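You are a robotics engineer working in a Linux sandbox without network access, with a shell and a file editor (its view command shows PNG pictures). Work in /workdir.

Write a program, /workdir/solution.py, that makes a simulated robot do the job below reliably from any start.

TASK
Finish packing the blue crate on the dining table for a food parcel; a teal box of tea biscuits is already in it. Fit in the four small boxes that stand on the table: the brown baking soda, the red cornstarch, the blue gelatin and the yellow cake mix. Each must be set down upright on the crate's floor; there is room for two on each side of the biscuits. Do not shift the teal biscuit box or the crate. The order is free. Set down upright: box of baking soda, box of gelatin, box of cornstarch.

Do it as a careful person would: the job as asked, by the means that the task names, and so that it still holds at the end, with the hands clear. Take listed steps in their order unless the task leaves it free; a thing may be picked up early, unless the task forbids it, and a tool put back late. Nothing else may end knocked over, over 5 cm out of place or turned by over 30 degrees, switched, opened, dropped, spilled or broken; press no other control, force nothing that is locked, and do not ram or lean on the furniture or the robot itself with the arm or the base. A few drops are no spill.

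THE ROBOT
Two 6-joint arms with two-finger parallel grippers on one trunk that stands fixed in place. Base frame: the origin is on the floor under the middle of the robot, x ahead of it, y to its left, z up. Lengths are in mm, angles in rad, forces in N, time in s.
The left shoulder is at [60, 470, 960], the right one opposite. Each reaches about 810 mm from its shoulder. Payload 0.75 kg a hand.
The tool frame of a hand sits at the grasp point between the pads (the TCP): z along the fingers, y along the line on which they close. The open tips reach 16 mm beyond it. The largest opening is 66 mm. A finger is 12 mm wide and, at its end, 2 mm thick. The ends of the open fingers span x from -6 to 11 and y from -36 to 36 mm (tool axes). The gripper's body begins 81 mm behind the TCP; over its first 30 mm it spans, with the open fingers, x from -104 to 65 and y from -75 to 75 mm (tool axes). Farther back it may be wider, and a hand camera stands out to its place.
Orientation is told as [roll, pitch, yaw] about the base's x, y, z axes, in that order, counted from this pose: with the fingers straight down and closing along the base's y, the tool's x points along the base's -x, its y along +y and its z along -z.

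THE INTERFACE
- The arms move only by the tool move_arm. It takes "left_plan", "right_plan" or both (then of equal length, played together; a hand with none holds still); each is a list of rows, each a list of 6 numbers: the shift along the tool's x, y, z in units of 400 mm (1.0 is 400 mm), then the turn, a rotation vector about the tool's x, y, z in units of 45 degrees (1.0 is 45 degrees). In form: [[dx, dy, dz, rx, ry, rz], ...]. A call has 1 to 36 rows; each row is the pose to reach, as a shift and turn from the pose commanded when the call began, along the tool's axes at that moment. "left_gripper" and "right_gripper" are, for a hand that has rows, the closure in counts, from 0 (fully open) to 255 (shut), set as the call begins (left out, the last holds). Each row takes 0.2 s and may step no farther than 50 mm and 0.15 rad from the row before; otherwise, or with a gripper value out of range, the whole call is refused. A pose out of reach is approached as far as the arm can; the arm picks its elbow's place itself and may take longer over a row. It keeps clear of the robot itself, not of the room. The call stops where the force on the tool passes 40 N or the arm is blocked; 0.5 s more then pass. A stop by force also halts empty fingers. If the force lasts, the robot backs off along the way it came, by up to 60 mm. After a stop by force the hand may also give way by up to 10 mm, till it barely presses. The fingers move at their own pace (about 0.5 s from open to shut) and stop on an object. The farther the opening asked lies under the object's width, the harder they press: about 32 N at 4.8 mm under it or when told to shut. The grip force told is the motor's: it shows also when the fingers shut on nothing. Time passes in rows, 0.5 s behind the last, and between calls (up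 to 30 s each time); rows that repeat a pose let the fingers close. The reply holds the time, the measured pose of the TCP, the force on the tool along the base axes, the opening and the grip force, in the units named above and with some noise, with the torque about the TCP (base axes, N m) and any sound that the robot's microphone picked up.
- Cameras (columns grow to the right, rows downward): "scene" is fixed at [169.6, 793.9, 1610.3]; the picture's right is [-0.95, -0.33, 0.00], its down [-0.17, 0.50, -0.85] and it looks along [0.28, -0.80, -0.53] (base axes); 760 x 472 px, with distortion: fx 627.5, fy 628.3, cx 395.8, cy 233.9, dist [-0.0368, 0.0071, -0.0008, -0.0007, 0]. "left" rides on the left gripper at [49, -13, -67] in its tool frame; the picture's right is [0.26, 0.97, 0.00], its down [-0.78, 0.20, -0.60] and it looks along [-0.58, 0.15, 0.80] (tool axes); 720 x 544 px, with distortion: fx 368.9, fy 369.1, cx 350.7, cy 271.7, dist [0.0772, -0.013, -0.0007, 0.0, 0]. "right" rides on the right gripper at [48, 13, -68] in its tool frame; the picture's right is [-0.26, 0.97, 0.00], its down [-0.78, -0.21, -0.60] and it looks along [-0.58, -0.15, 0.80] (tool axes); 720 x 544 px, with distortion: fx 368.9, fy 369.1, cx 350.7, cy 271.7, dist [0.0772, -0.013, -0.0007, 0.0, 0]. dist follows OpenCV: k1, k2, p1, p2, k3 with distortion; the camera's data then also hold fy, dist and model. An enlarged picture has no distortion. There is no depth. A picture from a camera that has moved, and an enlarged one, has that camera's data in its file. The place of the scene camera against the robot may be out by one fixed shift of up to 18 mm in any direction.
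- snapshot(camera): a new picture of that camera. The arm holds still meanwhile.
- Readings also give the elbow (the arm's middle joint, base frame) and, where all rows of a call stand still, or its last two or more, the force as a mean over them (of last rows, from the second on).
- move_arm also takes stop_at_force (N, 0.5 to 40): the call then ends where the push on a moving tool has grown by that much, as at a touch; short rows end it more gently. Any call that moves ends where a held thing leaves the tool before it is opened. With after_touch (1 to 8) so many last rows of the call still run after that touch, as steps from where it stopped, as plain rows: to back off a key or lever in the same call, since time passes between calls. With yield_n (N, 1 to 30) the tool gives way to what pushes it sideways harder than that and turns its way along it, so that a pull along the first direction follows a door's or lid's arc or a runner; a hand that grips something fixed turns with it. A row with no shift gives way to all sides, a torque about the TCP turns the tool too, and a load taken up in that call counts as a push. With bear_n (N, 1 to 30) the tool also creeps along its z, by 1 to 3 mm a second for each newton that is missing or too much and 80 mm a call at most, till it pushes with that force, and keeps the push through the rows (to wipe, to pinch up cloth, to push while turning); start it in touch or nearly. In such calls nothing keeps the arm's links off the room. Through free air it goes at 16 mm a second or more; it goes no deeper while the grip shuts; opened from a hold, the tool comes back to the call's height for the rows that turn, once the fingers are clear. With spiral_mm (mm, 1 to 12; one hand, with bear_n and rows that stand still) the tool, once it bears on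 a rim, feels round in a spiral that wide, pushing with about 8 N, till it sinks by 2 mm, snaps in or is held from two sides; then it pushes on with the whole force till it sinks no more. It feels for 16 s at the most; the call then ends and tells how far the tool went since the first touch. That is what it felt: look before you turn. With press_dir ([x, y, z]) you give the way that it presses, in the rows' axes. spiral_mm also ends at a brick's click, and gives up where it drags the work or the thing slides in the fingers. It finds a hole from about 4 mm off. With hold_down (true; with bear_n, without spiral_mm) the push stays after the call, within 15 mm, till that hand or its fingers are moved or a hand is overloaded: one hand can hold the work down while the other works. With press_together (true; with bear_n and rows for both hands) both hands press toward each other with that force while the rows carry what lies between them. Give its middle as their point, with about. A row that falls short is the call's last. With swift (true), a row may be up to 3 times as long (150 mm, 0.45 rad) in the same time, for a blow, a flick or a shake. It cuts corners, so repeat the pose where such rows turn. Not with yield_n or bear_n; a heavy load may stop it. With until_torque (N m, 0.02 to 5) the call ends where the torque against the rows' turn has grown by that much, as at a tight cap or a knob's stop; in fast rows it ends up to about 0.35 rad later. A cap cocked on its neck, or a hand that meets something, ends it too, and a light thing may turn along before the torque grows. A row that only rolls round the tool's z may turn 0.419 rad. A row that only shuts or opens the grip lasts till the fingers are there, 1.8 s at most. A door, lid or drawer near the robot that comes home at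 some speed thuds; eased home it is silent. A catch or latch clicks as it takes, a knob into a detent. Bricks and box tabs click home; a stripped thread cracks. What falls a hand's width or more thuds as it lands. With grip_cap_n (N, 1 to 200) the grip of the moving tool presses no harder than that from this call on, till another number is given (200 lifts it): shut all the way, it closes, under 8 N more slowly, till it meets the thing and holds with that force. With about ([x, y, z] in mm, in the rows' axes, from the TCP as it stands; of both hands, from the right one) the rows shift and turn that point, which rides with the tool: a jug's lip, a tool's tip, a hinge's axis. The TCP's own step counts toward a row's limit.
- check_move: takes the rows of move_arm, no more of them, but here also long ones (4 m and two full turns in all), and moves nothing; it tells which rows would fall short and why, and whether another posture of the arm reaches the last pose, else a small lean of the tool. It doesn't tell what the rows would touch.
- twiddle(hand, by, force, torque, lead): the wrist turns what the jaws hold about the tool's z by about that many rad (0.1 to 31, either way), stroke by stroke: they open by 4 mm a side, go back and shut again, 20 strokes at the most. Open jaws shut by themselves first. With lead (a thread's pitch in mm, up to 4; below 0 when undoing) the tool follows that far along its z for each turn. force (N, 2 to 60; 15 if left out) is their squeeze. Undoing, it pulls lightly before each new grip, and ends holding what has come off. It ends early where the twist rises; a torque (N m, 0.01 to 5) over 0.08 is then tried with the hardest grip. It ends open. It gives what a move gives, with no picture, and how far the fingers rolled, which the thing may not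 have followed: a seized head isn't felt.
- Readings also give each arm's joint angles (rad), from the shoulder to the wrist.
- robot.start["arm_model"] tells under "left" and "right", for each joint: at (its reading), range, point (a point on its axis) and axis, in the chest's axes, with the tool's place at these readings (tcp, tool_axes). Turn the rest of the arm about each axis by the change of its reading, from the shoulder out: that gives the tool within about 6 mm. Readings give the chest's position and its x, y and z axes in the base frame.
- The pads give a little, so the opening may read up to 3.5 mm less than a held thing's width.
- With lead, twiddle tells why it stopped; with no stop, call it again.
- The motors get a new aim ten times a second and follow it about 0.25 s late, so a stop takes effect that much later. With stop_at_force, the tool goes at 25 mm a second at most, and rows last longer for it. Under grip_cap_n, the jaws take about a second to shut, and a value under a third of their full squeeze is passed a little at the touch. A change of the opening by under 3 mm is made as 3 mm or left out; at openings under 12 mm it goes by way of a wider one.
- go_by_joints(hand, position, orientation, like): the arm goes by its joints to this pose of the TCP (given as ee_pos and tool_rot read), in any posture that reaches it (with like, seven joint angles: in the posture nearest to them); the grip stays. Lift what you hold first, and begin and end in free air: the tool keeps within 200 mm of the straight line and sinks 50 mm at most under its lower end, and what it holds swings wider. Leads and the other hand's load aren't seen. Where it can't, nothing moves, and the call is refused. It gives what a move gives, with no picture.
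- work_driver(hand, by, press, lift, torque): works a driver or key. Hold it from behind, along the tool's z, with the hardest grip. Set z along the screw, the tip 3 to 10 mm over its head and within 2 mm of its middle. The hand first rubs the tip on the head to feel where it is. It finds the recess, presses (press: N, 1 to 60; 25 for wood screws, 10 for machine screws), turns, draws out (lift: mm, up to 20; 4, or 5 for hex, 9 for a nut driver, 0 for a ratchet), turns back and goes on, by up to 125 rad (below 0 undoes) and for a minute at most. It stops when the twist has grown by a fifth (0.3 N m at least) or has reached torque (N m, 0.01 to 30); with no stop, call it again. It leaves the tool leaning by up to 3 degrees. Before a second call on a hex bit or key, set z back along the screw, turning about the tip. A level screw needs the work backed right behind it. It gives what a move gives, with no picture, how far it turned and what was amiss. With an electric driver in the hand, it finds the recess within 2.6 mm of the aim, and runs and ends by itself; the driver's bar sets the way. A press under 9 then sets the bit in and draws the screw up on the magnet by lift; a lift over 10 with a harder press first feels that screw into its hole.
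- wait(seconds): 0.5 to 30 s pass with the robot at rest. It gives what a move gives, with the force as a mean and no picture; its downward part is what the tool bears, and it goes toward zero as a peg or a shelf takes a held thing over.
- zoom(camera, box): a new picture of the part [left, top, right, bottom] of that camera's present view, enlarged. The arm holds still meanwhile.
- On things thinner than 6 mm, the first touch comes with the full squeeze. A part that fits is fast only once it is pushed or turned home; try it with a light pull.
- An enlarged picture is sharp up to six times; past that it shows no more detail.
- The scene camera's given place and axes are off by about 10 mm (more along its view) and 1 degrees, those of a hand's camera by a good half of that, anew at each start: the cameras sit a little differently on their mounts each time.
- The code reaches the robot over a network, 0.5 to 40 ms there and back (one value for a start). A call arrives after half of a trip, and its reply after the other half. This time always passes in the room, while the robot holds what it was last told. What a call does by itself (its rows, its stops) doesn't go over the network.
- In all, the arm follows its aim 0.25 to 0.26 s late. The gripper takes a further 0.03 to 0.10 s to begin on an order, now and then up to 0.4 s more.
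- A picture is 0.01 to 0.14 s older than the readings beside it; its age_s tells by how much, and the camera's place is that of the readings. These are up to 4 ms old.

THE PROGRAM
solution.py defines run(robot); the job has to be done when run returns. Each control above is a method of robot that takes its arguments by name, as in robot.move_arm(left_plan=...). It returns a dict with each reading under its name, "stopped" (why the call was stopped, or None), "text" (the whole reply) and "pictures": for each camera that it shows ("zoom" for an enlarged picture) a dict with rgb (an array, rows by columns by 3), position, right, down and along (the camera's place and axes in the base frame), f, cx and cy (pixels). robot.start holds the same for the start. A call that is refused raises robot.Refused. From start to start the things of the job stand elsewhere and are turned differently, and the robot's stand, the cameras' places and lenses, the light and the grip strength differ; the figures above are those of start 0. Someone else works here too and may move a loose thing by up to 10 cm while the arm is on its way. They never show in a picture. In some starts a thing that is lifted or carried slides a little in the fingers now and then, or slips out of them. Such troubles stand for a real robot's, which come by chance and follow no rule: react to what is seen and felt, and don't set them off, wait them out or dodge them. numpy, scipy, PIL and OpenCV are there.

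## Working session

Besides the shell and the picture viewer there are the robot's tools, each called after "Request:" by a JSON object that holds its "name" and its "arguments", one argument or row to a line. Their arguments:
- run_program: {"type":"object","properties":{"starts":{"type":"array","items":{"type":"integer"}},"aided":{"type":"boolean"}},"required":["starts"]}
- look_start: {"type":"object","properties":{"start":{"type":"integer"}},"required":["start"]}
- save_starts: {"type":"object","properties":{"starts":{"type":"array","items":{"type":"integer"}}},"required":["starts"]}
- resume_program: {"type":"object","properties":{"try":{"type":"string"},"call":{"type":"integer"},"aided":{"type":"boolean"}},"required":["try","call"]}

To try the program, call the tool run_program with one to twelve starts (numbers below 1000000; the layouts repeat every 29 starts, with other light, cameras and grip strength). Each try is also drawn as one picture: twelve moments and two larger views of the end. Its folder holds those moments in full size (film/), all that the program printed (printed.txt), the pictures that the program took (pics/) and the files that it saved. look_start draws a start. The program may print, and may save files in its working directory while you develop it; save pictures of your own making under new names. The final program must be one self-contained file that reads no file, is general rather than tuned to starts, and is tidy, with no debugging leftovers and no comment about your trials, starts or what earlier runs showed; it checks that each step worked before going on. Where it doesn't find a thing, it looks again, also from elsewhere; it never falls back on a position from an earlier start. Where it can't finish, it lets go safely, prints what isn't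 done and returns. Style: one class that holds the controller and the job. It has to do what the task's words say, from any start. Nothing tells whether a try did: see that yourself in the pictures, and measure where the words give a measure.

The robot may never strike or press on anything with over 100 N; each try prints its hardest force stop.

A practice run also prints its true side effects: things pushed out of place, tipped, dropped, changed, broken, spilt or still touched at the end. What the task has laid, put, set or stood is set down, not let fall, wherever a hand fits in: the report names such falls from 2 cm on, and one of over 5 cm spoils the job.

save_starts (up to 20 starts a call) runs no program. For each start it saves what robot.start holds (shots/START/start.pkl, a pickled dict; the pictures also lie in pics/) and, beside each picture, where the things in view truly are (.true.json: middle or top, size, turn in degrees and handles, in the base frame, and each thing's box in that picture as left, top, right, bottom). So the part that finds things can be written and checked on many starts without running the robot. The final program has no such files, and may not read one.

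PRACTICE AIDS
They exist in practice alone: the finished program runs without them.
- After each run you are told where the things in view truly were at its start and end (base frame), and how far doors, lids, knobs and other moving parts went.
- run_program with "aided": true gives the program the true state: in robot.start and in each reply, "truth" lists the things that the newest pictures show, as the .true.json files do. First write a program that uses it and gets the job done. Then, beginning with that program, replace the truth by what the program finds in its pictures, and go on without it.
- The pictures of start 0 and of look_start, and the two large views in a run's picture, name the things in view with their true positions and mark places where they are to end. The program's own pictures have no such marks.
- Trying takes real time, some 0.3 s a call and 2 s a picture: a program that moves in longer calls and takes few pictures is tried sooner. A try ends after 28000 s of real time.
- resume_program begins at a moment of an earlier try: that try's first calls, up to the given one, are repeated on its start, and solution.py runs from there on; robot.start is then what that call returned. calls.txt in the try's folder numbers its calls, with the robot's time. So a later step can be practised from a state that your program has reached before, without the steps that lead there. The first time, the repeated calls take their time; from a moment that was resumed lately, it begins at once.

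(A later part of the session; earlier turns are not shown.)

```bash
cd /workdir; cat src/a_head.py src/c_arm.py
```

```text
"""Pack four small boxes upright into the blue crate, two on each side of the biscuits.

The arm's readings and the cameras' given places are too rough for the few millimetres of room in the crate.  So the
edges of the crate, the boxes and the fingers are fitted in every picture, and one Kalman filter keeps the places of
the things together with the errors of the arms and cameras.  All moves are planned and corrected in that estimate.

Lengths are in mm, angles in rad, poses are 4 x 4 matrices in the base frame.
"""
import contextlib
import functools
import itertools
from types import SimpleNamespace as Record

import cv2
import numpy as np
from scipy.spatial import ConvexHull
from scipy.spatial.transform import Rotation

DEG = np.pi / 180
EX, EY, EZ = np.eye(3)
HANDS = ("left", "right")
OTHER = dict(zip(HANDS, HANDS[::-1]))
CAMERAS = ("scene", *HANDS)

# The things: half sizes, and the colours of their print.
BOX = np.array([42.5, 22.5, 70.0])
CRATE = np.array([130.0, 100.0, 50.0])
BISCUITS = np.array([22.5, 75.0, 35.0])
WALL = 4.0
TABLE_HEIGHT = 755.0
BOXES = {"baking soda": "brown", "cornstarch": "red", "gelatin": "navy", "cake mix": "yellow"}

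# Hue and its tolerance in degrees, then the ranges of saturation and value.
COLOURS = {
    "brown": (26, 6, 0.22, 1.0, 0.15, 0.92),
    "red": (8, 8, 0.30, 1.0, 0.20, 1.0),
    "yellow": (37, 6, 0.38, 1.0, 0.40, 1.0),
    "navy": (204, 14, 0.10, 0.75, 0.05, 0.72),
    "pale": (42, 22, 0.0, 0.50, 0.42, 1.0),
    "teal": (181, 9, 0.35, 1.0, 0.25, 1.0),
    "blue": (207, 8, 0.42, 1.0, 0.15, 1.0),
    "dark": (0, 180, 0.0, 1.0, 0.0, 0.40),
    "any": (0, 180, 0.0, 1.0, 0.0, 1.0),
}
COLOUR_NAMES = list(COLOURS)
COLOUR_TABLE = np.array(list(COLOURS.values()), np.float32)
PALE, ANY = COLOUR_NAMES.index("pale"), COLOUR_NAMES.index("any")


# ---------------------------------------------------------------------------------------------------------------------
# Poses


def turn(axis, angle):
    """Rotation matrices about the x, y or z axis (0, 1, 2), for one angle or an array of them."""
    angle = np.asarray(angle, float)
    i, j = (axis + 1) % 3, (axis + 2) % 3
    out = np.zeros(angle.shape + (3, 3))
    out[..., axis, axis] = 1
    out[..., i, i] = out[..., j, j] = np.cos(angle)
    out[..., j, i] = np.sin(angle)
    out[..., i, j] = -np.sin(angle)
    return out


def pose(rotation=np.eye(3), position=(0, 0, 0)):
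    rotation, position = np.asarray(rotation, float), np.asarray(position, float)
    out = np.zeros(np.broadcast_shapes(rotation.shape[:-2], position.shape[:-1]) + (4, 4))
    out[..., :3, :3], out[..., :3, 3], out[..., 3, 3] = rotation, position, 1
    return out


def inverse(p):
    back = np.swapaxes(p[..., :3, :3], -1, -2)
    return pose(back, -(back @ p[..., :3, 3:])[..., 0])


def shifted(p, shift):
    return pose(p[..., :3, :3], p[..., :3, 3] + shift)


def step_pose(step):
    """The pose of a shift and a rotation vector."""
    return pose(Rotation.from_rotvec(step[..., 3:]).as_matrix(), step[..., :3])


def pose_step(p):
    return np.concatenate([p[..., :3, 3], Rotation.from_matrix(p[..., :3, :3]).as_rotvec()], -1)


def carry(p, points):
    """Points (n x 3) of a frame, in the frame that its pose or poses are given in."""
    return points @ np.swapaxes(p[..., :3, :3], -1, -2) + p[..., None, :3, 3]


def blend(start, end, shares):
    """Poses on the straight way from one pose to another."""
    step = np.asarray(shares)[:, None] * pose_step(inverse(start) @ end)
    return start @ step_pose(step)


def unit(v):
    return v / (np.linalg.norm(v, axis=-1, keepdims=True) + 1e-9)


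def wrap(angle, period=2 * np.pi):
    return (angle + period / 2) % period - period / 2


def yaw_of(p):
    return np.arctan2(p[..., 1, 0], p[..., 0, 0])


def tilt_of(p):
    return np.arccos(np.clip(p[..., 2, 2], -1, 1))


def corners(half):
    return np.array(list(itertools.product((-1, 1), repeat=3))) * half



# ---------------------------------------------------------------------------------------------------------------------
# The arms

SHOULDER = {"left": np.array([60.0, 470.0, 960.0]), "right": np.array([60.0, -470.0, 960.0])}
JOINT_SIGN = {"left": np.array([-1, 1, 1, -1, 1, -1]), "right": np.ones(6)}
# The wrist is kept bent one way: as it straightens, its two rolls come in line and the arm gets stuck.
JOINT_LOW = np.array([-3.054, -1.815, 0.035, -3.054, 0.14, -3.054])
JOINT_HIGH = np.array([3.054, 1.222, 3.107, 3.054, 2.199, 3.054])
UPPER_ARM, FOREARM, HAND = np.array([60.0, 0.0, 300.0]), 300.0, 199.7
FULL_STRETCH, STRAIGHT_ELBOW = 602.0, 0.76
DOWN = np.diag([-1.0, 1.0, -1.0])
OPEN, AJAR = 66.0, 55.0
PADS = np.array([3.0, 0.0, 12.0])

# Balls (centre in the tool's frame, radius) that cover a finger, counted from its pad, and the gripper's body.
FINGER_BALLS = np.array([(0, 1.5, 13.5, 3), (6, 1.5, 13.5, 3), (-2, 5, 4, 4), (6, 5, 4, 4), (-5, 8, -8, 6),
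                         (7, 8, -8, 6), (-9, 12, -24, 8), (9, 12, -24, 8)]
                        + [(x, 17, z, 11) for x in (-17, 0, 17) for z in (-42, -60)], float)
BODY_BALLS = np.array([(x, y, -86, 19) for x in (-12, 12) for y in (-57, -28, 0, 28, 57)]
                      + [(54, -13, -82, 13), (54, 13, -82, 13), (35, 0, -95, 18), (-84, 0, -119, 33)]
                      + [(-50, 0, -115, 28)] + [(0, 0, z, 40) for z in (-128, -164, -200)], float)


def tool_axes(heading, lean):
    """Fingers that close level and lean from straight down toward a heading."""
    return turn(2, heading) @ turn(1, -np.asarray(lean)) @ DOWN


def arm_chain(hand, joints):
    """The elbow, the wrist and the tool's pose at these joint angles."""
    q = np.moveaxis(joints, -1, 0)
    upper = turn(2, q[0]) @ turn(1, q[1])
    lower = upper @ turn(1, q[2])
    elbow = SHOULDER[hand] + upper @ UPPER_ARM
    wrist = elbow + lower[..., 2] * FOREARM
    axes = lower @ turn(2, q[3]) @ turn(1, q[4]) @ turn(2, q[5])
    return elbow, wrist, pose(axes, wrist + axes[..., 2] * HAND)


def tool_at(hand, joints):
    return arm_chain(hand, joints)[2]


def stretch_to(hand, tool):
    """The distance from the shoulder to the wrist at these tool poses."""
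    return np.linalg.norm(tool[..., :3, 3] - HAND * tool[..., :3, 2] - SHOULDER[hand], axis=-1)


def joints_for(hand, tool):
    """The joint angles for tool poses."""
    wrist, stretch = tool[..., :3, 3] - HAND * tool[..., :3, 2] - SHOULDER[hand], stretch_to(hand, tool)
    upper, crank = np.linalg.norm(UPPER_ARM), np.arctan2(UPPER_ARM[0], UPPER_ARM[2])
    span = np.clip(stretch, 100, FULL_STRETCH + 1)
    at_shoulder = np.arccos((upper ** 2 + span ** 2 - FOREARM ** 2) / (2 * upper * span))
    at_elbow = np.arccos((span ** 2 - upper ** 2 - FOREARM ** 2) / (2 * upper * FOREARM))
    waist = np.arctan2(wrist[..., 1], wrist[..., 0])
    lift, bend = np.arccos(wrist[..., 2] / stretch) - at_shoulder - crank, at_elbow + crank
    rest = np.swapaxes(turn(2, waist) @ turn(1, lift + bend), -1, -2) @ tool[..., :3, :3]
    return np.stack([waist, lift, bend, np.arctan2(rest[..., 1, 2], rest[..., 0, 2]),
                     np.arccos(np.clip(rest[..., 2, 2], -1, 1)), np.arctan2(rest[..., 2, 1], -rest[..., 2, 0])], -1)


def joints_along(hand, tools):
    """The joint angles that follow a row of tool poses without a jump."""
    return np.unwrap(joints_for(hand, tools), axis=0)


def strain_at(hand, joints):
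    """The lever that arm and load have on the shoulder: how far out the elbow, the wrist and the tool are, summed."""
    elbow, wrist, tool = arm_chain(hand, joints)
    return np.linalg.norm((np.array([elbow, wrist, tool[..., :3, 3]]) - SHOULDER[hand])[..., :2], axis=-1).sum(0)


def joint_error(hand, joints, goal):
    """The least change of the joints that takes the tool to a pose nearby."""
    tools = tool_at(hand, joints + np.vstack([np.zeros(6), 1e-4 * np.eye(6)]))
    weight = np.array([1, 1, 1, 200, 200, 200])
    jacobian = (pose_step(inverse(tools[0]) @ tools[1:]) * weight).T / 1e-4
    miss = pose_step(inverse(tools[0]) @ goal) * weight
    return np.linalg.solve(jacobian.T @ jacobian + 20 ** 2 * np.eye(6), jacobian.T @ miss)


def joint_lag(hand, joints, way, load):
    """How far the command must lie beyond the joints as they move this way (-1 to 1), with this share of a box."""
    tips = tool_at(hand, joints + np.vstack([np.zeros(6), 1e-4 * np.eye(6)]))[:, :3, 3]
    reach = (np.linalg.norm((tips[0] - SHOULDER[hand])[:2]) / 700) ** 2
    weight = np.array([0, -0.4 - 0.8 * reach, 0, 0, -0.1, 0]) + load * (tips[1:, 2] - tips[0, 2]) / 1e-4 / 850
    friction = np.array([0.13, 0.55 + 0.6 * reach, 0.42, 0.3, 0.35, 0.3])
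    return (weight + way * friction) * DEG


def in_short_steps(hand, path, shift):
    """A path of joint angles, with as many more between them as the rows' limits ask."""
    steps = pose_step(inverse(tool_at(hand, path[:-1])) @ tool_at(hand, path[1:]))
    sizes = np.max([np.linalg.norm(steps[:, :3], axis=-1) / shift, np.linalg.norm(steps[:, 3:], axis=-1) / 0.1,
                    np.abs(np.diff(path, axis=0)).sum(-1) / 0.25], 0)
    return np.concatenate([path[:1]] + [np.linspace(before, after, int(size) + 2)[1:]
                                        for before, after, size in zip(path, path[1:], sizes)])


def joint_room(joints):
    """How far the joints are from the ends of their range.  Those that move little need less room than the others."""
    return (np.minimum(joints - JOINT_LOW, JOINT_HIGH - joints) * (1, 5, 1, 1, 2, 1)).min(-1)


def hand_balls(width):
    finger = FINGER_BALLS + (0, width / 2, 0, 0)
    return np.concatenate([finger, finger * (1, -1, 1, 1), BODY_BALLS])


def arm_balls(hand, joints, width):
    """The centres and radii of balls that cover the gripper (first) and the arm."""
    elbow, wrist, tool = arm_chain(hand, joints)
    own, shares = hand_balls(width), np.linspace(0, 1, 7)[:-1, None]
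    links = [end[..., None, :] * (1 - shares) + start[..., None, :] * shares
             for start, end in ((wrist, elbow), (SHOULDER[hand], elbow))]
    return np.concatenate([carry(tool, own[:, :3]), *links], -2), np.r_[own[:, 3], np.full(2 * len(shares), 42.0)]


def block_distance(points, place, half):
    """Signed distances of points from a block."""
    beyond = np.abs((points - place[:3, 3]) @ place[:3, :3]) - half
    return np.linalg.norm(np.maximum(beyond, 0), axis=-1) + np.minimum(beyond.max(-1), 0)
```

```bash
cd /workdir; cat src/d_plan.py
```

```text
# ---------------------------------------------------------------------------------------------------------------------
# Planning
#
# An arm reaches far only with its fingers leaning outward, and far out its shoulder can hold a box but not raise it.
# So a box may be dragged nearer first, or be set down on the table on its way, for the other hand or another grip.


def grip_pose(lean, depth):
    """The tool in a box's frame, leaning along the box by so many degrees, with the pads this far under its top."""
    axes = tool_axes(0, lean * DEG)
    return pose(axes, EZ * (BOX[2] - depth) - axes @ PADS)


GRIPS = [grip_pose(*grip) for grip in ((0, 32), (15, 32), (30, 32), (45, 30), (55, 28), (64, 25), (72, 22))]
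HOLDS = list(itertools.product(HANDS, GRIPS))
FLIPS = pose(turn(2, [0, np.pi]))
# A box that no square grip reaches is taken askew, by its near end, and turns as the fingers shut.  Each row: the
# degrees, the pads' place ahead and aside, how far from the box's middle they end up, and the cost.
SKEWS = np.array([(0, 0, 0, 0, 0)] + [(s * angle, ahead, s * aside, offset, cost) for s in (-1, 1)
                                      for angle, ahead, aside, offset, cost in (
    (8, 0, 2, 0, 1), (15, -15, 6, 22, 2), (23, -20, 10, 32, 4), (29, -21, 12, 37, 6), (35, -19, 13, 39, 9))])
PICKS = FLIPS[:, None] @ pose(turn(2, SKEWS[:, 0] * DEG)) @ pose(position=SKEWS[:, 1:4] * (1, 1, 0))
# Places in the crate: side of the biscuits (-1 or 1), mm along them, degrees.
SLOTS = np.array([(side, s * y, t * yaw) for side in (-1, 1) for s in (-1, 1) for t in (-1, 1)
                  for y, yaw in ((28, 0), (50, 0), (60, 0), (20, 60), (37, 60)) if yaw or t > 0], float)
SOLE = np.array(list(itertools.product(np.linspace(-1, 1, 7), np.linspace(-1, 1, 4), [-1]))) * BOX
FREE_HEIGHT = TABLE_HEIGHT + 2 * BOX[2] + 28
TRANSFER_COST, GIVE_UP_COST = 2.0, 1000.0


def ramp(value, free, limit):
    """A cost that grows from nothing at the free value to 1 at the limit, and is endless past it."""
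    share = (value - free) / (limit - free)
    return np.where(share > 1, np.inf, np.maximum(share, 0) ** 2)


def lowest(tool, width=OPEN):
    balls = hand_balls(width)
    return (carry(tool, balls[:, :3])[..., 2] - balls[:, 3]).min(-1)


def hover_over(tool):
    """The pose straight above, where the hand is clear of all boxes."""
    return shifted(tool, np.maximum(FREE_HEIGHT - lowest(tool), 0)[..., None] * EZ)


def posture_costs(hand, tools, rise):
    """How awkward these poses are for the arm, which must also get straight above them; and their strain."""
    joints, stretch = joints_for(hand, tools), stretch_to(hand, tools)
    farthest = np.maximum(stretch, stretch_to(hand, shifted(tools, rise[..., None] * EZ)))
    aside, strain = wrap(np.arctan2(-tools[..., 0, 1], tools[..., 1, 1]) - joints[..., 0]), strain_at(hand, joints)
    return (5 * ramp(farthest, 565, FULL_STRETCH - 2) + ramp(stretch, 320, 250) + 4 * ramp(strain, 1460, 1720)
            + ramp(joint_room(joints), 0.5, 0.12) + 0.15 * (aside / 1.57) ** 2 + 0.3 * (1 + tools[..., 2, 2]) ** 2,
            strain)


def site_costs(places, holds, width, inside):
    """By place of a box and by hold: the postures' costs, their strain, and functions for what a block adds.

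    Inside tells which places are in the crate: the box must rise farther from them, and has less room.
    """
    tools, rise = places[..., None, :, :] @ np.array([grip for _, grip in holds]), np.where(inside, 120, 85)
    base, strain = np.stack([posture_costs(hand, tools[..., k, :, :], rise) for k, (hand, _) in enumerate(holds)], -1)
    usable, balls = np.isfinite(base), hand_balls(width)
    tools, soles = tools[usable], carry(places, SOLE + 30 * EZ)

    def near_hand(block):
        cost, gaps = np.zeros(base.shape), np.full(len(tools), np.inf)
        near = block_distance(carry(tools, -90 * EZ[None])[:, 0], *block) < 170
        gaps[near] = (block_distance(carry(tools[near], balls[:, :3]), *block) - balls[:, 3]).min(-1)
        cost[usable] = 1.5 * ramp(gaps, 16, 2)
        return cost

    def near_box(block):
        gaps = block_distance(soles, *block).min(-1)
        return 2 * np.where(inside, ramp(gaps, 12, 5), ramp(gaps, 45, 18))[..., None]

    return Record(base=base, strain=strain, near_hand=near_hand, near_box=near_box)


def ranked_transfers(scene, strength, doubts, held=None):
    """The transfers that may come next, best first, by the cost of packing all boxes that way.

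    Strength is the strain at which a box can still be raised.  Doubts are added costs by box and hold.  Held is the
    name, hand and grip of a box in the air.
    """
    names, slots = list(scene.boxes), len(scene.slots)
    holds, plain = HOLDS + ([held[1:]] if held else []), len(HOLDS)
    starts, ends = np.array(list(scene.boxes.values())), np.concatenate([scene.slots, scene.stages])[:, None] @ FLIPS
    inside, packed = np.arange(len(ends)) < slots, np.array([name in scene.packed for name in names])
    pick = site_costs(starts[:, None, None] @ PICKS, holds, OPEN, packed[:, None, None])
    put, ends = site_costs(ends, holds, AJAR, inside[:, None]), ends.reshape(-1, 4, 4)
    for table in (pick, put):
        table.lift = TRANSFER_COST + 8 * ramp(table.strain, strength - 70, strength + 50) ** 2
    pick.base += SKEWS[:, 4:] + sum(pick.near_hand(block) for block in scene.blocks)
    pick.base[..., :plain] += np.array([doubts[name] for name in names])[:, None, None]
    pick.base[..., plain:] = pick.lift[:, :, SKEWS[:, 3] > 0] = put.lift[..., plain:] = np.inf
    put.base += sum(put.near_hand(block) + put.near_box(block) for block in scene.blocks)
    put.base[slots:] += scene.stage_costs[:, None, None]
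    put.lift[:slots] += TRANSFER_COST
    pick.lift[packed] += TRANSFER_COST

    @functools.cache
    def hindrance(other):
        """What a box, by name or by its slot, adds to the costs of picking and of putting."""
        block = (scene.boxes[other] if other in names else scene.slots[other], BOX)
        return pick.near_hand(block), put.near_hand(block) + put.near_box(block)

    @functools.cache
    def drags(name, flip):
        """The ends to which a box may be dragged, as indices, and the costs of that."""
        step = inverse(scene.boxes[name] @ FLIPS[flip]) @ ends
        costs = (ramp(np.linalg.norm(step[:, :3, 3], axis=-1), 0, 140) + ramp(np.abs(yaw_of(step)), 0, 1.2)) / 2
        near = np.flatnonzero(np.isfinite(costs) & ~inside.repeat(2) & (name not in scene.packed))
        return near, TRANSFER_COST + costs[near, None]

    def options(name, waiting, filled):
        """The ways to move a box, each with the costs by skew and hold of the grip, and by end and hold of the rest."""
        k, rest = names.index(name), waiting - {name}
        taking = pick.base[k] + sum(hindrance(other)[0][k] for other in rest | filled)
        putting = put.base + sum(hindrance(other)[1] for other in rest | filled)
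        arrive, leave, onward = putting.min(1), (putting + put.lift).min(1), np.full(len(inside), np.inf)
        for n in np.flatnonzero(inside & np.isfinite(arrive).any(1)):
            onward[n] = cheapest(rest, filled | {int(n)})
        for _ in range(2):
            onward = np.minimum(onward, (leave + (arrive + onward[:, None]).min(0)).min(1))
        total = (putting + np.minimum(onward, 5 * GIVE_UP_COST)[:, None, None]).reshape(len(ends), -1)
        for flip in (0, 1):
            near, costs = drags(name, flip)
            yield Record(drags=False, flip=flip, first=taking[flip] + pick.lift[k, flip], ends=range(len(ends)),
                         rest=total)
            yield Record(drags=True, flip=flip, first=taking[flip], ends=near, rest=total[near] + costs)

    @functools.cache
    def cheapest(waiting, filled):
        costs = [GIVE_UP_COST * len(waiting - scene.packed)]
        for name in waiting if costs[0] else ():
            costs += [(way.first.min(0) + way.rest.min(0, initial=np.inf)).min()
                      for way in options(name, waiting, filled)]
        return min(costs)

    def transfers(name, way, hold, count):
        (hand, grip), skew = holds[hold], way.first[:, hold].argmin()
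        for n in np.argsort(way.rest[:, hold])[:count]:
            yield Record(name=name, hold=hold, hand=hand, drags=way.drags, end=ends[way.ends[n]],
                         grasp=PICKS[way.flip, skew] @ grip, grip=shifted(grip, -SKEWS[skew, 3] * EX),
                         packs=way.ends[n] < 2 * slots, cost=way.rest[n, hold] + (0 if held else way.first[skew, hold]))

    if held:
        found = transfers(held[0], next(options(held[0], frozenset(names), frozenset())), plain, 60)
        return [each for each in found if np.isfinite(each.cost)]
    found = [each for name in names for way in options(name, frozenset(names), frozenset())
             for hold in range(plain) for each in transfers(name, way, hold, 12)]
    useful = GIVE_UP_COST * (len(names) - len(scene.packed))
    return sorted((each for each in found if each.cost < useful), key=lambda each: each.cost)


def clear_of(hand, path, balls):
    """Whether the arm keeps away from the ends of its joints' range and from these balls, or gets no nearer."""
    centres, radii = arm_balls(hand, path, OPEN)
    gaps = np.linalg.norm(centres[:, ::2, None] - balls[::2, :3], axis=-1) - radii[::2, None] - balls[::2, 3]
    gaps, room = gaps.min((1, 2)), joint_room(path)
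    return room.min() > min(0.04, room[0] - 0.005) and gaps.min() > min(40, gaps[0] - 2)


def swing_path(hand, start, end, balls):
    """Joint angles that take an empty hand from one posture to another, over everything on the table; or None."""
    shares = np.linspace(0, 1, 4 + int(np.abs((end - start) * (2, 2, 1.5, 1, 1, 1)).max() / 0.12))[:, None]
    level = min(FREE_HEIGHT, *lowest(tool_at(hand, np.array([start, end])))) - 3
    for arch, fold in itertools.product((0, 0.3, 0.6), (0, 0.06, 0.12, 0.2, 0.3, 0.45, 0.6)):
        path = start + (end - start) * shares + np.sin(np.pi * shares) * (0, -fold - arch / 2, arch, 0, 0, 0)
        if lowest(tool_at(hand, path)).min() > level and clear_of(hand, path, balls):
            return path
    return None


def loaded_balls(grip):
    """The centres and radii of balls that cover the hand and the foot of the box in it, in the tool's frame."""
    own = hand_balls(2 * BOX[1])
    return np.vstack([own[:, :3], carry(inverse(grip), SOLE)]), np.r_[own[:, 3], np.zeros(len(SOLE))]


def lifts_over(points, radii, blocks, margin):
    """For each row of balls, how far it has to be lifted to pass over the blocks that it would come near."""
    lifts = np.zeros(len(points))
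    for place, half in blocks:
        near = block_distance(points * (1, 1, 0) + place[2, 3] * EZ, place, half) < radii + margin
        top = place[2, 3] + np.abs(place[2, :3]) @ half
        lifts = np.maximum(lifts, (near * (top + radii + max(margin, 16) - points[..., 2])).max(-1))
    return lifts


def drag_path(hand, first, grip, end, blocks, balls):
    """Joint angles that drag a box straight from this pose of the tool to its end pose; or None."""
    tools, (points, radii) = blend(first, end @ grip, np.linspace(0, 1, 13)), loaded_balls(grip)
    gaps = np.min([(block_distance(carry(tools, points), *block) - radii).min(-1) for block in blocks], 0)
    path = joints_along(hand, tools)
    free = gaps.min() > min(14, gaps[0] - 1) and stretch_to(hand, tools).max() < FULL_STRETCH
    return path if free and clear_of(hand, path, balls) else None


def overtaxed(hand, joints, strength):
    """Whether a loaded shoulder can't rise here: by the weight, or as the joints' friction would read as a blow."""
    return (strain_at(hand, joints) > strength) | (joints[..., 2] < STRAIGHT_ELBOW)


def carry_path(hand, first, grip, end, blocks, balls, strength):
    """Joint angles that carry a box upright to above its end pose, no higher than it has to go; or None.

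    The path ends a little short, as a strained arm can correct itself outward but not inward.
    """
    last, shares, (points, radii) = end @ grip, np.linspace(0, 1, 41), loaded_balls(grip)
    outward = turn(2, joints_for(hand, last)[0])[:, 0]
    swivel = wrap(yaw_of(end) - yaw_of(first @ inverse(grip)))
    turned = blend(pose(turn(2, swivel) @ first[:3, :3]), pose(last[:3, :3]), shares)
    axes = turn(2, swivel * (shares - 1)) @ turned[:, :3, :3]
    strength = max(strength, strain_at(hand, joints_for(hand, first))) + 10
    for stretch, margin, pull, pivot in itertools.product((585, 599), (20, 14, 8), (0, 40, 90, -40), (0, -HAND)):
        ends = carry(np.array([first, shifted(last, -6 * outward)]), pivot * EZ[None])[:, 0]
        track = ends[0] + (ends[1] - ends[0]) * shares[:, None]
        track += pull * np.sin(np.pi * shares)[:, None] * unit((SHOULDER[hand] - track) * (1, 1, 0))
        tools = pose(axes, track - pivot * axes[..., 2])
        moved = carry(tools, points)
        lifts = np.maximum(lifts_over(moved, radii, blocks, margin), TABLE_HEIGHT + 26 - moved[..., 2].min(-1))
        heights = tools[:, 2, 3] + np.maximum(lifts, 0)
        heights = np.max([heights, np.r_[heights[1:], 0], np.r_[0, heights[:-1]]], 0)
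        tools[:, 2, 3] = np.minimum(np.maximum.accumulate(heights), np.maximum.accumulate(heights[::-1])[::-1])
        down = blend(shifted(tools[-1], 6 * outward), last, shares[::4])
        tools = np.concatenate([blend(first, tools[0], shares[::8]), tools[1:], down])
        path = joints_along(hand, tools)
        steps = np.diff(path, axis=0)
        hard = (strain_at(hand, path[1:]) > strength) | overtaxed(hand, path[1:], strength) & (steps[:, 2] > 0)
        if (np.minimum(steps[hard, 1], 0).sum() > -0.5 * DEG and stretch_to(hand, tools[6:]).max() < stretch
                and clear_of(hand, path, balls)):
            return path[:-len(down)]
    return None
```

```bash
cd /workdir; cat src/f_job.py
```

```text
    # ----- Moving

    def send(self, hand, tools, **options):
        """Move through these poses.  Tells why the move was stopped, or None."""
        arm = self.arms[hand]
        rows = pose_step(inverse(arm.command) @ tools) / ROW_UNITS
        reply = self.robot.move_arm(**{hand + "_plan": rows.tolist()}, **options)
        self.read(reply)
        arm.command, short = tools[-1], "out of reach" in reply["text"]
        for each in self.arms.values() if reply["stopped"] else [arm] * short:
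            each.command = each.tool
        return reply["stopped"] or short and "stopped at the end of its reach"

    def set_fingers(self, hand, width):
        self.send(hand, np.array([self.arms[hand].command] * (2 if width else 9)), grip_cap_n=GRIP_FORCE,
                  **{hand + "_gripper": round(255 * (1 - width / OPEN))})

    def play(self, hand, path, pace):
        """Command a path of joint readings, ahead of it by what weight and friction take.  Tells why it stopped."""
        arm = self.arms[hand]
        path, aims = in_short_steps(hand, np.vstack([arm.joints, path]), pace), [joints_for(hand, arm.command)]
        for before, after in zip(path, path[1:]):
            arm.way = np.clip(arm.way + (after - before) / (0.12 * DEG), -1, 1)
            aims.append(after + arm.bias + joint_lag(hand, after, arm.way, len(self.held_by(hand))))
        tools = tool_at(hand, in_short_steps(hand, np.array(aims + aims[-1:]), 45)[1:])
        self.loosen(hand + " joints", np.eye(6) * (0.08 * DEG) ** 2 * min(np.abs(path[-1] - path[0]).sum(), 1))
        stops = (self.send(hand, part) for part in np.array_split(tools, (len(tools) + 31) // 32))
        return next(filter(None, stops), None)

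    def drive(self, hand, path, pace=40, free=True):
        """Follow a path of true joint angles.  In free air, what the arm falls short is made up for in the next move.

        Far out, the joints' friction alone may read as the force limit.  So a move that is stopped goes on slowly,
        unless it was going down.
        """
        arm, path = self.arms[hand], path - self.state[PART[hand + " joints"]]
        for _ in range(4):
            near = np.abs(path - arm.joints).max(-1)
            first = min(np.argmin(near) + (near.min() < 0.6 * DEG), len(path) - 1)
            path, stopped = path[first:], self.play(hand, path[first:], pace)
            if not stopped:
                break
            ahead = path[min(np.argmin(np.abs(path - arm.joints).max(-1)) + 3, len(path) - 1)]
            if "force" not in stopped or tool_at(hand, ahead)[2, 3] < arm.tool[2, 3] - 10:
                break
            pace = min(pace, 16) / 2
        require(not stopped, f"the {hand} arm was {stopped}")
        if free:
            error = joint_error(hand, arm.joints, tool_at(hand, path[-1]))
            arm.bias = np.clip(arm.bias + 0.8 * error, -2 * DEG, 2 * DEG)

    def straight_path(self, hand, goal, raised=0):
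        start = self.true_tool(hand)
        count = int(np.linalg.norm(pose_step(inverse(start) @ goal) * (1, 1, 1, 150, 150, 150)) / 9) + 1
        return joints_along(hand, shifted(blend(start, goal, np.arange(1, count + 1) / count), raised * EZ))

    def sparing_path(self, hand, goal, leeway):
        """The straight path; but it bows outward, by the leeway at most, where an overtaxed shoulder would rise."""
        path, joints = self.straight_path(hand, goal), self.true_joints(hand)
        if not leeway or not overtaxed(hand, joints, self.strength - 20):
            return path
        shifts = np.linspace(0, leeway, 20)[:, None] * turn(2, joints[0])[:, 0]
        ways = joints_for(hand, shifted(tool_at(hand, path)[:, None], shifts))
        return ways[np.arange(len(path)), (ways[:, :-1, 1] < joints[1]).sum(1)]

    def miss(self, hand, goal):
        """How far the pads, or the corners of a held box, are off from where they'd be at a pose of the tool."""
        points = PADS[None]
        for name in self.held_by(hand):
            points = carry(self.in_hand(name), corners(BOX))
        return carry(self.true_tool(hand), points) - carry(goal, points)

    def move_to(self, hand, goal, within, leeway=0):
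        """Go straight to a pose and correct till the miss is within so many mm; in height it may be twice that."""
        for _ in range(5):
            path = self.sparing_path(hand, goal, leeway)
            if np.linalg.norm(self.miss(hand, tool_at(hand, path[-1])) * (1, 1, 0.5), axis=-1).max() < within:
                return
            self.drive(hand, path, 12)
        miss = self.miss(hand, tool_at(hand, path[-1])) * (1, 1, 0.7)
        require(np.abs(miss).max() < within + 4, f"the {hand} hand doesn't get to its place")

    def rise(self, hand):
        tool = self.true_tool(hand)
        if lowest(tool) < FREE_HEIGHT - 8:
            self.drive(hand, self.straight_path(hand, hover_over(tool)), 12)

    def watch(self, hand, target, lookout=0):
        """Turn a hand's camera to a point, so that the fingers don't hide it."""
        arm, eye = self.arms[hand], LOOKOUTS[lookout] * (1, np.sign(SHOULDER[hand][1]), 1)
        sight = unit(target - eye)
        axes = tool_axes(np.arctan2(sight[1], sight[0]), np.arccos(-sight[2]) - 17 * DEG)
        goal = pose(axes, eye - axes @ arm.mount[:3, 3])
        if np.abs(pose_step(inverse(self.true_tool(hand)) @ goal) / (30, 30, 30, 0.1, 0.1, 0.1)).max() > 1:
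            self.rise(hand)
            path = swing_path(hand, self.true_joints(hand), joints_for(hand, goal), self.balls(OTHER[hand]))
            require(path is not None, f"the {hand} arm has no free way")
            self.drive(hand, path)

    # ----- Keeping track of the things

    def tour(self, target, lookouts):
        """Views of a point from these lookouts, with each hand; both end at the first."""
        views = []
        for hand in HANDS:
            for lookout in (*lookouts, 0):
                self.watch(hand, target, lookout)
                views.append(self.view(hand))
        return views

    def survey(self):
        """Find the crate, bring the cameras and arms in line by it, then find the boxes."""
        crate = self.spot_crate([self.view_of(camera, self.robot.start["pictures"][camera]) for camera in CAMERAS])
        for lookouts in ((2, 1), (3, 4), (1, 2)):
            middle = np.array([550, 0, TABLE_HEIGHT]) if crate is None else crate[:3, 3]
            views = self.tour(middle, lookouts)
            views = list(filter(None, [self.view("scene", middle + corners(np.array([260, 480, 90])))])) + views
            if crate is not None and self.adopt(self.best_of(("crate", crate, resting(25, 3), views[k:] + views[:k])
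                                                             for k in range(len(views)))):
                break
            crate = self.spot_crate(views)
        require("crate" in self.anchor, "the crate wasn't found")
        self.reset("biscuits", resting(4, 2), self.anchor["crate"] @ pose(position=EZ * (WALL + BISCUITS[2] - CRATE[2])))
        self.state[PART["biscuits"]] = self.state[PART["crate"]]
        self.search(views)
        self.follow("biscuits", views)

    def search(self, views):
        """Search the table and the crate's floor for the boxes that aren't known."""
        crate = self.anchor["crate"]
        spots = grid(np.r_[crate[:2, 3], TABLE_HEIGHT + BOX[2]], (330, 550), 10)
        spots[block_distance(spots, crate, CRATE) < 0, 2] += WALL
        self.find_boxes(BOXES, views, spots, UPRIGHT)

    def confirm(self, names, views):
        """Fit the crate and the boxes anew.  Boxes that the views speak against, or of those named not for, are lost."""
        self.follow("crate", views)
        for name in [name for name in BOXES if name in self.anchor and name not in self.holder]:
            result = self.best_of([(name, self.standing(self.where(name)), resting(4, 4), views)]
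                                  if name in names else [])
            if name not in names:
                result = self.follow(name, views)
            elif self.adopt(result):
                continue
            if name in names or result.due > 50 and result.merit < 0:
                del self.anchor[name]

    def review(self, names):
        """With both hands out of the way, check on all things and search for the missing ones."""
        middle = self.where("crate")[:3, 3]
        for hand in HANDS:
            self.watch(hand, middle)
        views = self.look_at(self.anchor, 170)
        self.confirm(names, views)
        for lookouts in ((), (2, 1), (3, 4)):
            if set(BOXES) - set(self.anchor):
                views += self.tour(middle, lookouts) + [self.view("scene")] if lookouts else []
                self.search(views)

    def standing(self, place):
        """The anchor of a box that stands upright there, on the table or in the crate."""
        inside = block_distance(place[:3, 3], self.where("crate"), CRATE + 200 * EZ) < 0
        return pose(turn(2, yaw_of(place)), np.r_[place[:2, 3], TABLE_HEIGHT + BOX[2] + WALL * inside])

    def packed(self, name):
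        """Whether a box stands upright on the crate's floor."""
        if name not in self.anchor or name in self.holder or tilt_of(self.where(name)) > 5 * DEG:
            return False
        sole = carry(inverse(self.where("crate")) @ self.where(name), SOLE)
        return (np.abs(sole[:, :2]) < CRATE[:2]).all() and np.abs(sole[:, 2] + CRATE[2] - WALL).max() < 6

    def held_by(self, hand):
        return [name for name, holder in self.holder.items() if holder == hand]

    def in_hand(self, name):
        return inverse(self.true_tool(self.holder[name])) @ self.where(name)

    def check_hold(self, name):
        """See how the box sits in the fingers; it may have slid along the pads or turned about them."""
        hand, before = self.holder[name], self.in_hand(name)
        require(self.grips_box(hand), f"the {name} slipped out of the fingers")
        views = self.look_at([name], 150)
        self.follow("crate", views)
        down = inverse(self.true_tool(hand))[:3, 2] * -1
        for slides, turns in (((0,), (0,)), ((0, 9, 18), (0, -10, 10, -22, 22))):
            guesses = [shifted(pose(turn(1, angle * DEG), PADS) @ shifted(before, -PADS), slide * down)
                       for slide in slides for angle in turns]
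            best = self.best_of((name, guess, doubt(4, 0.8, 4, 1, 4, 1, PADS - guess[:3, 3]), views) for guess in guesses)
            if best.merit > 0.1 * best.due:
                break
        require(self.adopt(best), f"the {name} isn't seen in the fingers")
        for other in set(BOXES) & set(self.anchor) - {name}:
            self.follow(other, views)

    def grips_box(self, hand, slack=5):
        return -6 < self.arms[hand].width - 2 * BOX[1] < slack

    # ----- The job

    def slots(self):
        """Places in the crate, midway between the biscuits and an end wall."""
        crate = self.where("crate")
        biscuits = (inverse(crate) @ self.where("biscuits"))[0, 3]
        side, along, yaw = SLOTS.T
        across = (biscuits + side * (BISCUITS[0] + CRATE[0] - WALL)) / 2
        return crate @ pose(turn(2, yaw * DEG), np.c_[across, along, np.full(len(SLOTS), WALL + BOX[2] - CRATE[2])])

    def stages(self):
        """Places on the table beside the crate, between the things that stood there; those at its front cost more."""
        crate = self.where("crate")
        places = pose(UPRIGHT, grid(crate[:3, 3] + (BOX[2] - CRATE[2]) * EZ, (144, 432), 24)[:, None]).reshape(-1, 4, 4)
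        feet, hull = carry(places, corners(BOX * (0.85, 0.85, 1))[::2]), ConvexHull(self.ground).equations
        ahead = feet[..., 0] - crate[0, 3]
        keep = (feet[..., :2] @ hull[:, :2].T + hull[:, 2] < 0).all((1, 2)) & (ahead < CRATE[0]).all(1)
        keep &= (block_distance(feet, crate, CRATE + 50 * EZ) > 15).all(1)
        return places[keep], ramp(-ahead[keep].min(1), CRATE[0] - 25, CRATE[0] + 12)

    def choose(self, held=None):
        """The best next transfer for which there's a free way, or None.  Its path leads to the box, or on with it."""
        boxes, (stages, costs) = {name: self.where(name) for name in BOXES if name in self.anchor}, self.stages()
        scene = Record(boxes=boxes, packed=set(filter(self.packed, boxes)), blocks=self.blocks(boxes),
                       slots=self.slots(), stages=stages, stage_costs=costs)
        hold = held and (held, self.holder[held], inverse(self.in_hand(held)))
        for step in ranked_transfers(scene, self.strength, self.doubts, hold):
            hand, balls = step.hand, self.balls(OTHER[step.hand])
            tool = self.true_tool(hand) if held else boxes[step.name] @ step.grasp
            if not held and np.abs(carry(tool, hand_balls(0)[:, :3]) - carry(step.end @ step.grip, hand_balls(0)[:, :3])).max() < 15:
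                continue
            move = (hand, tool, step.grip, step.end, self.blocks([step.name]), balls)
            step.path = drag_path(*move) if step.drags else carry_path(*move, self.strength)
            if step.path is not None and not held:
                rise = joints_along(hand, blend(tool, hover_over(tool), np.linspace(0, 1, 12)))
                step.path = swing_path(hand, self.true_joints(hand), rise[-1], balls)
            if step.path is not None:
                return step
        return None

    def pick(self, step):
        """Come down over the box, looking on the way, and shut the fingers on it."""
        name, hand = step.name, step.hand
        self.watch(OTHER[hand], self.where(name)[:3, 3])
        self.drive(hand, step.path)
        for heights, cameras in (((None, 45, 0), CAMERAS), ((0,), HANDS)):
            self.confirm([name], self.look_at([name], 150, cameras))
            require(name in self.anchor, f"the {name} isn't where it was")
            tool = self.where(name) @ step.grasp
            for height in heights:
                self.move_to(hand, hover_over(tool) if height is None else shifted(tool, height * EZ),
                             {None: 6, 45: 1.5, 0: 2.5}[height])
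        self.set_fingers(hand, 0)
        require(self.grips_box(hand, 14 if step.drags else 5), f"the fingers didn't shut on the {name}")
        offset = (step.grip @ inverse(self.true_tool(hand)) @ self.where(name))[:3, 3] * (1, 0, 1)
        self.holder[name] = hand
        self.reset(name, doubt(2, 0.8, 2, 1, 2, 1), inverse(step.grip) @ pose(position=offset))
        self.loosen(hand + " joints", np.eye(6) * (0.15 * DEG) ** 2)

    def drag(self, step):
        """Slide the held box over the table.  Each time the arm is stopped, it leaves more weight to the table."""
        for raised in (3, -2, -7):
            with contextlib.suppress(RuntimeError):
                path = self.straight_path(step.hand, step.end @ inverse(self.in_hand(step.name)), raised)
                return self.drive(step.hand, path, 7, free=False)
            require(self.grips_box(step.hand, 14), f"the {step.name} slipped out of the fingers")
        raise RuntimeError(f"the {step.name} can't be dragged")

    def lift(self, hand):
        """Lift the held box off the table.  If the shoulder can't, less is asked of it from now on."""
        strain = strain_at(hand, self.true_joints(hand))
        try:
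            self.move_to(hand, shifted(self.true_tool(hand), 25 * EZ), 5)
        except RuntimeError:
            if self.grips_box(hand) and strain > self.strength - 100:
                self.strength = min(self.strength, strain - 60)
            raise

    def lower(self, step):
        """Carry the held box to just above its place, looking on the way."""
        name, hand = step.name, step.hand
        end = inverse(self.where("crate")) @ step.end
        self.watch(OTHER[hand], step.end[:3, 3])
        self.drive(hand, step.path, 18)
        for heights in ((108, 70, 14), (10,)) if step.packs else ((14,),):
            self.check_hold(name)
            slide = np.abs(carry(step.grip @ self.in_hand(name), corners(BOX)) - corners(BOX)).max()
            require(slide < 9, f"the {name} slid in the fingers")
            goal = self.where("crate") @ end @ inverse(self.in_hand(name))
            above = self.where(name)[2, 3] - step.end[2, 3]
            if above > heights[0] + 25:
                self.move_to(hand, shifted(goal, (above - 8) * EZ), 4, 7)
            for height in heights:
                self.move_to(hand, shifted(goal, height * EZ), 2.5 if step.packs else 5, 7)

    def deliver(self, name):
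        """Bring the held box to its place in the crate or on the table, in a new way after each setback."""
        hand = self.holder[name]
        self.lift(hand)
        self.check_hold(name)
        require(carry(inverse(self.in_hand(name)), PADS[None])[0, 2] < BOX[2] - 14, f"the {name} is held too high")
        for _ in range(5):
            step = self.choose(name)
            require(step, f"there's no way on for the {name}")
            try:
                return self.lower(step)
            except RuntimeError as trouble:
                self.take_note(trouble)
            self.check_hold(name)
        raise RuntimeError(f"the {name} doesn't get to its place")

    def height_of(self, name):
        """How far a box is above the table, or above the crate's floor."""
        place = self.where(name)
        return carry(place, SOLE)[:, 2].min() - (self.standing(place)[2, 3] - BOX[2] + self.state[PART["table"]][2])

    def set_down(self, name):
        """Lower the held box till it stands: by the estimate, or because the hand no longer follows."""
        hand, stalls = self.holder[name], 0
        goal = self.true_tool(hand)
        while stalls < 3 and self.grips_box(hand, 14) and (height := self.height_of(name)) > 1.5:
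            before = self.true_tool(hand)[2, 3]
            goal[2, 3] = before - min(height + 3, 14) - 5 * stalls
            with contextlib.suppress(RuntimeError):
                self.drive(hand, self.sparing_path(hand, goal, 12), 5, free=False)
            stalls = stalls + 1 if self.true_tool(hand)[2, 3] > before - 1.5 else 0

    def let_go(self, hand):
        """Set down what the hand holds, open it and take it up."""
        for name in self.held_by(hand):
            self.set_down(name)
            place = self.where(name)
            del self.holder[name], self.anchor[name]
            if self.grips_box(hand, 14):
                self.reset(name, resting(3, 3), self.standing(place))
        self.loosen(hand + " joints", np.eye(6) * (0.15 * DEG) ** 2)
        if self.arms[hand].width < OPEN - 3:
            self.set_fingers(hand, AJAR if self.arms[hand].width < AJAR - 6 else OPEN)
        self.rise(hand)
        self.set_fingers(hand, OPEN)

    def take_note(self, trouble):
        """Tell of a setback.  What the arms have learnt of their lag may be spoilt by it."""
        print(f"Setback: {trouble}.")
        for arm in self.arms.values():
            arm.bias = np.zeros(6)

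    def pack(self):
        self.survey()
        moved = []
        for _ in range(30):
            if moved or set(BOXES) - set(self.anchor):
                self.review(moved)
            self.ground = np.vstack([self.ground, *(carry(at, corners(half))[:, :2] for at, half in self.blocks())])
            step = not all(map(self.packed, set(BOXES) & set(self.anchor))) and self.choose()
            if not step:
                break
            try:
                self.pick(step)
                self.drag(step) if step.drags else self.deliver(step.name)
            except RuntimeError as trouble:
                self.take_note(trouble)
                self.doubts[step.name][step.hold] += 0.5
            self.doubts[step.name][step.hold] += 0.2
            self.let_go(step.hand)
            moved = [step.name]

    def run(self):
        try:
            self.pack()
        except (RuntimeError, self.robot.Refused) as trouble:
            print(f"Stopped: {trouble}.")
        left = [name for name in BOXES if not self.packed(name)]
        print(f"Not done: {', '.join(left)} not packed." if left else "All four boxes stand upright in the crate.")


def run(robot):
    Packer(robot).run()
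```

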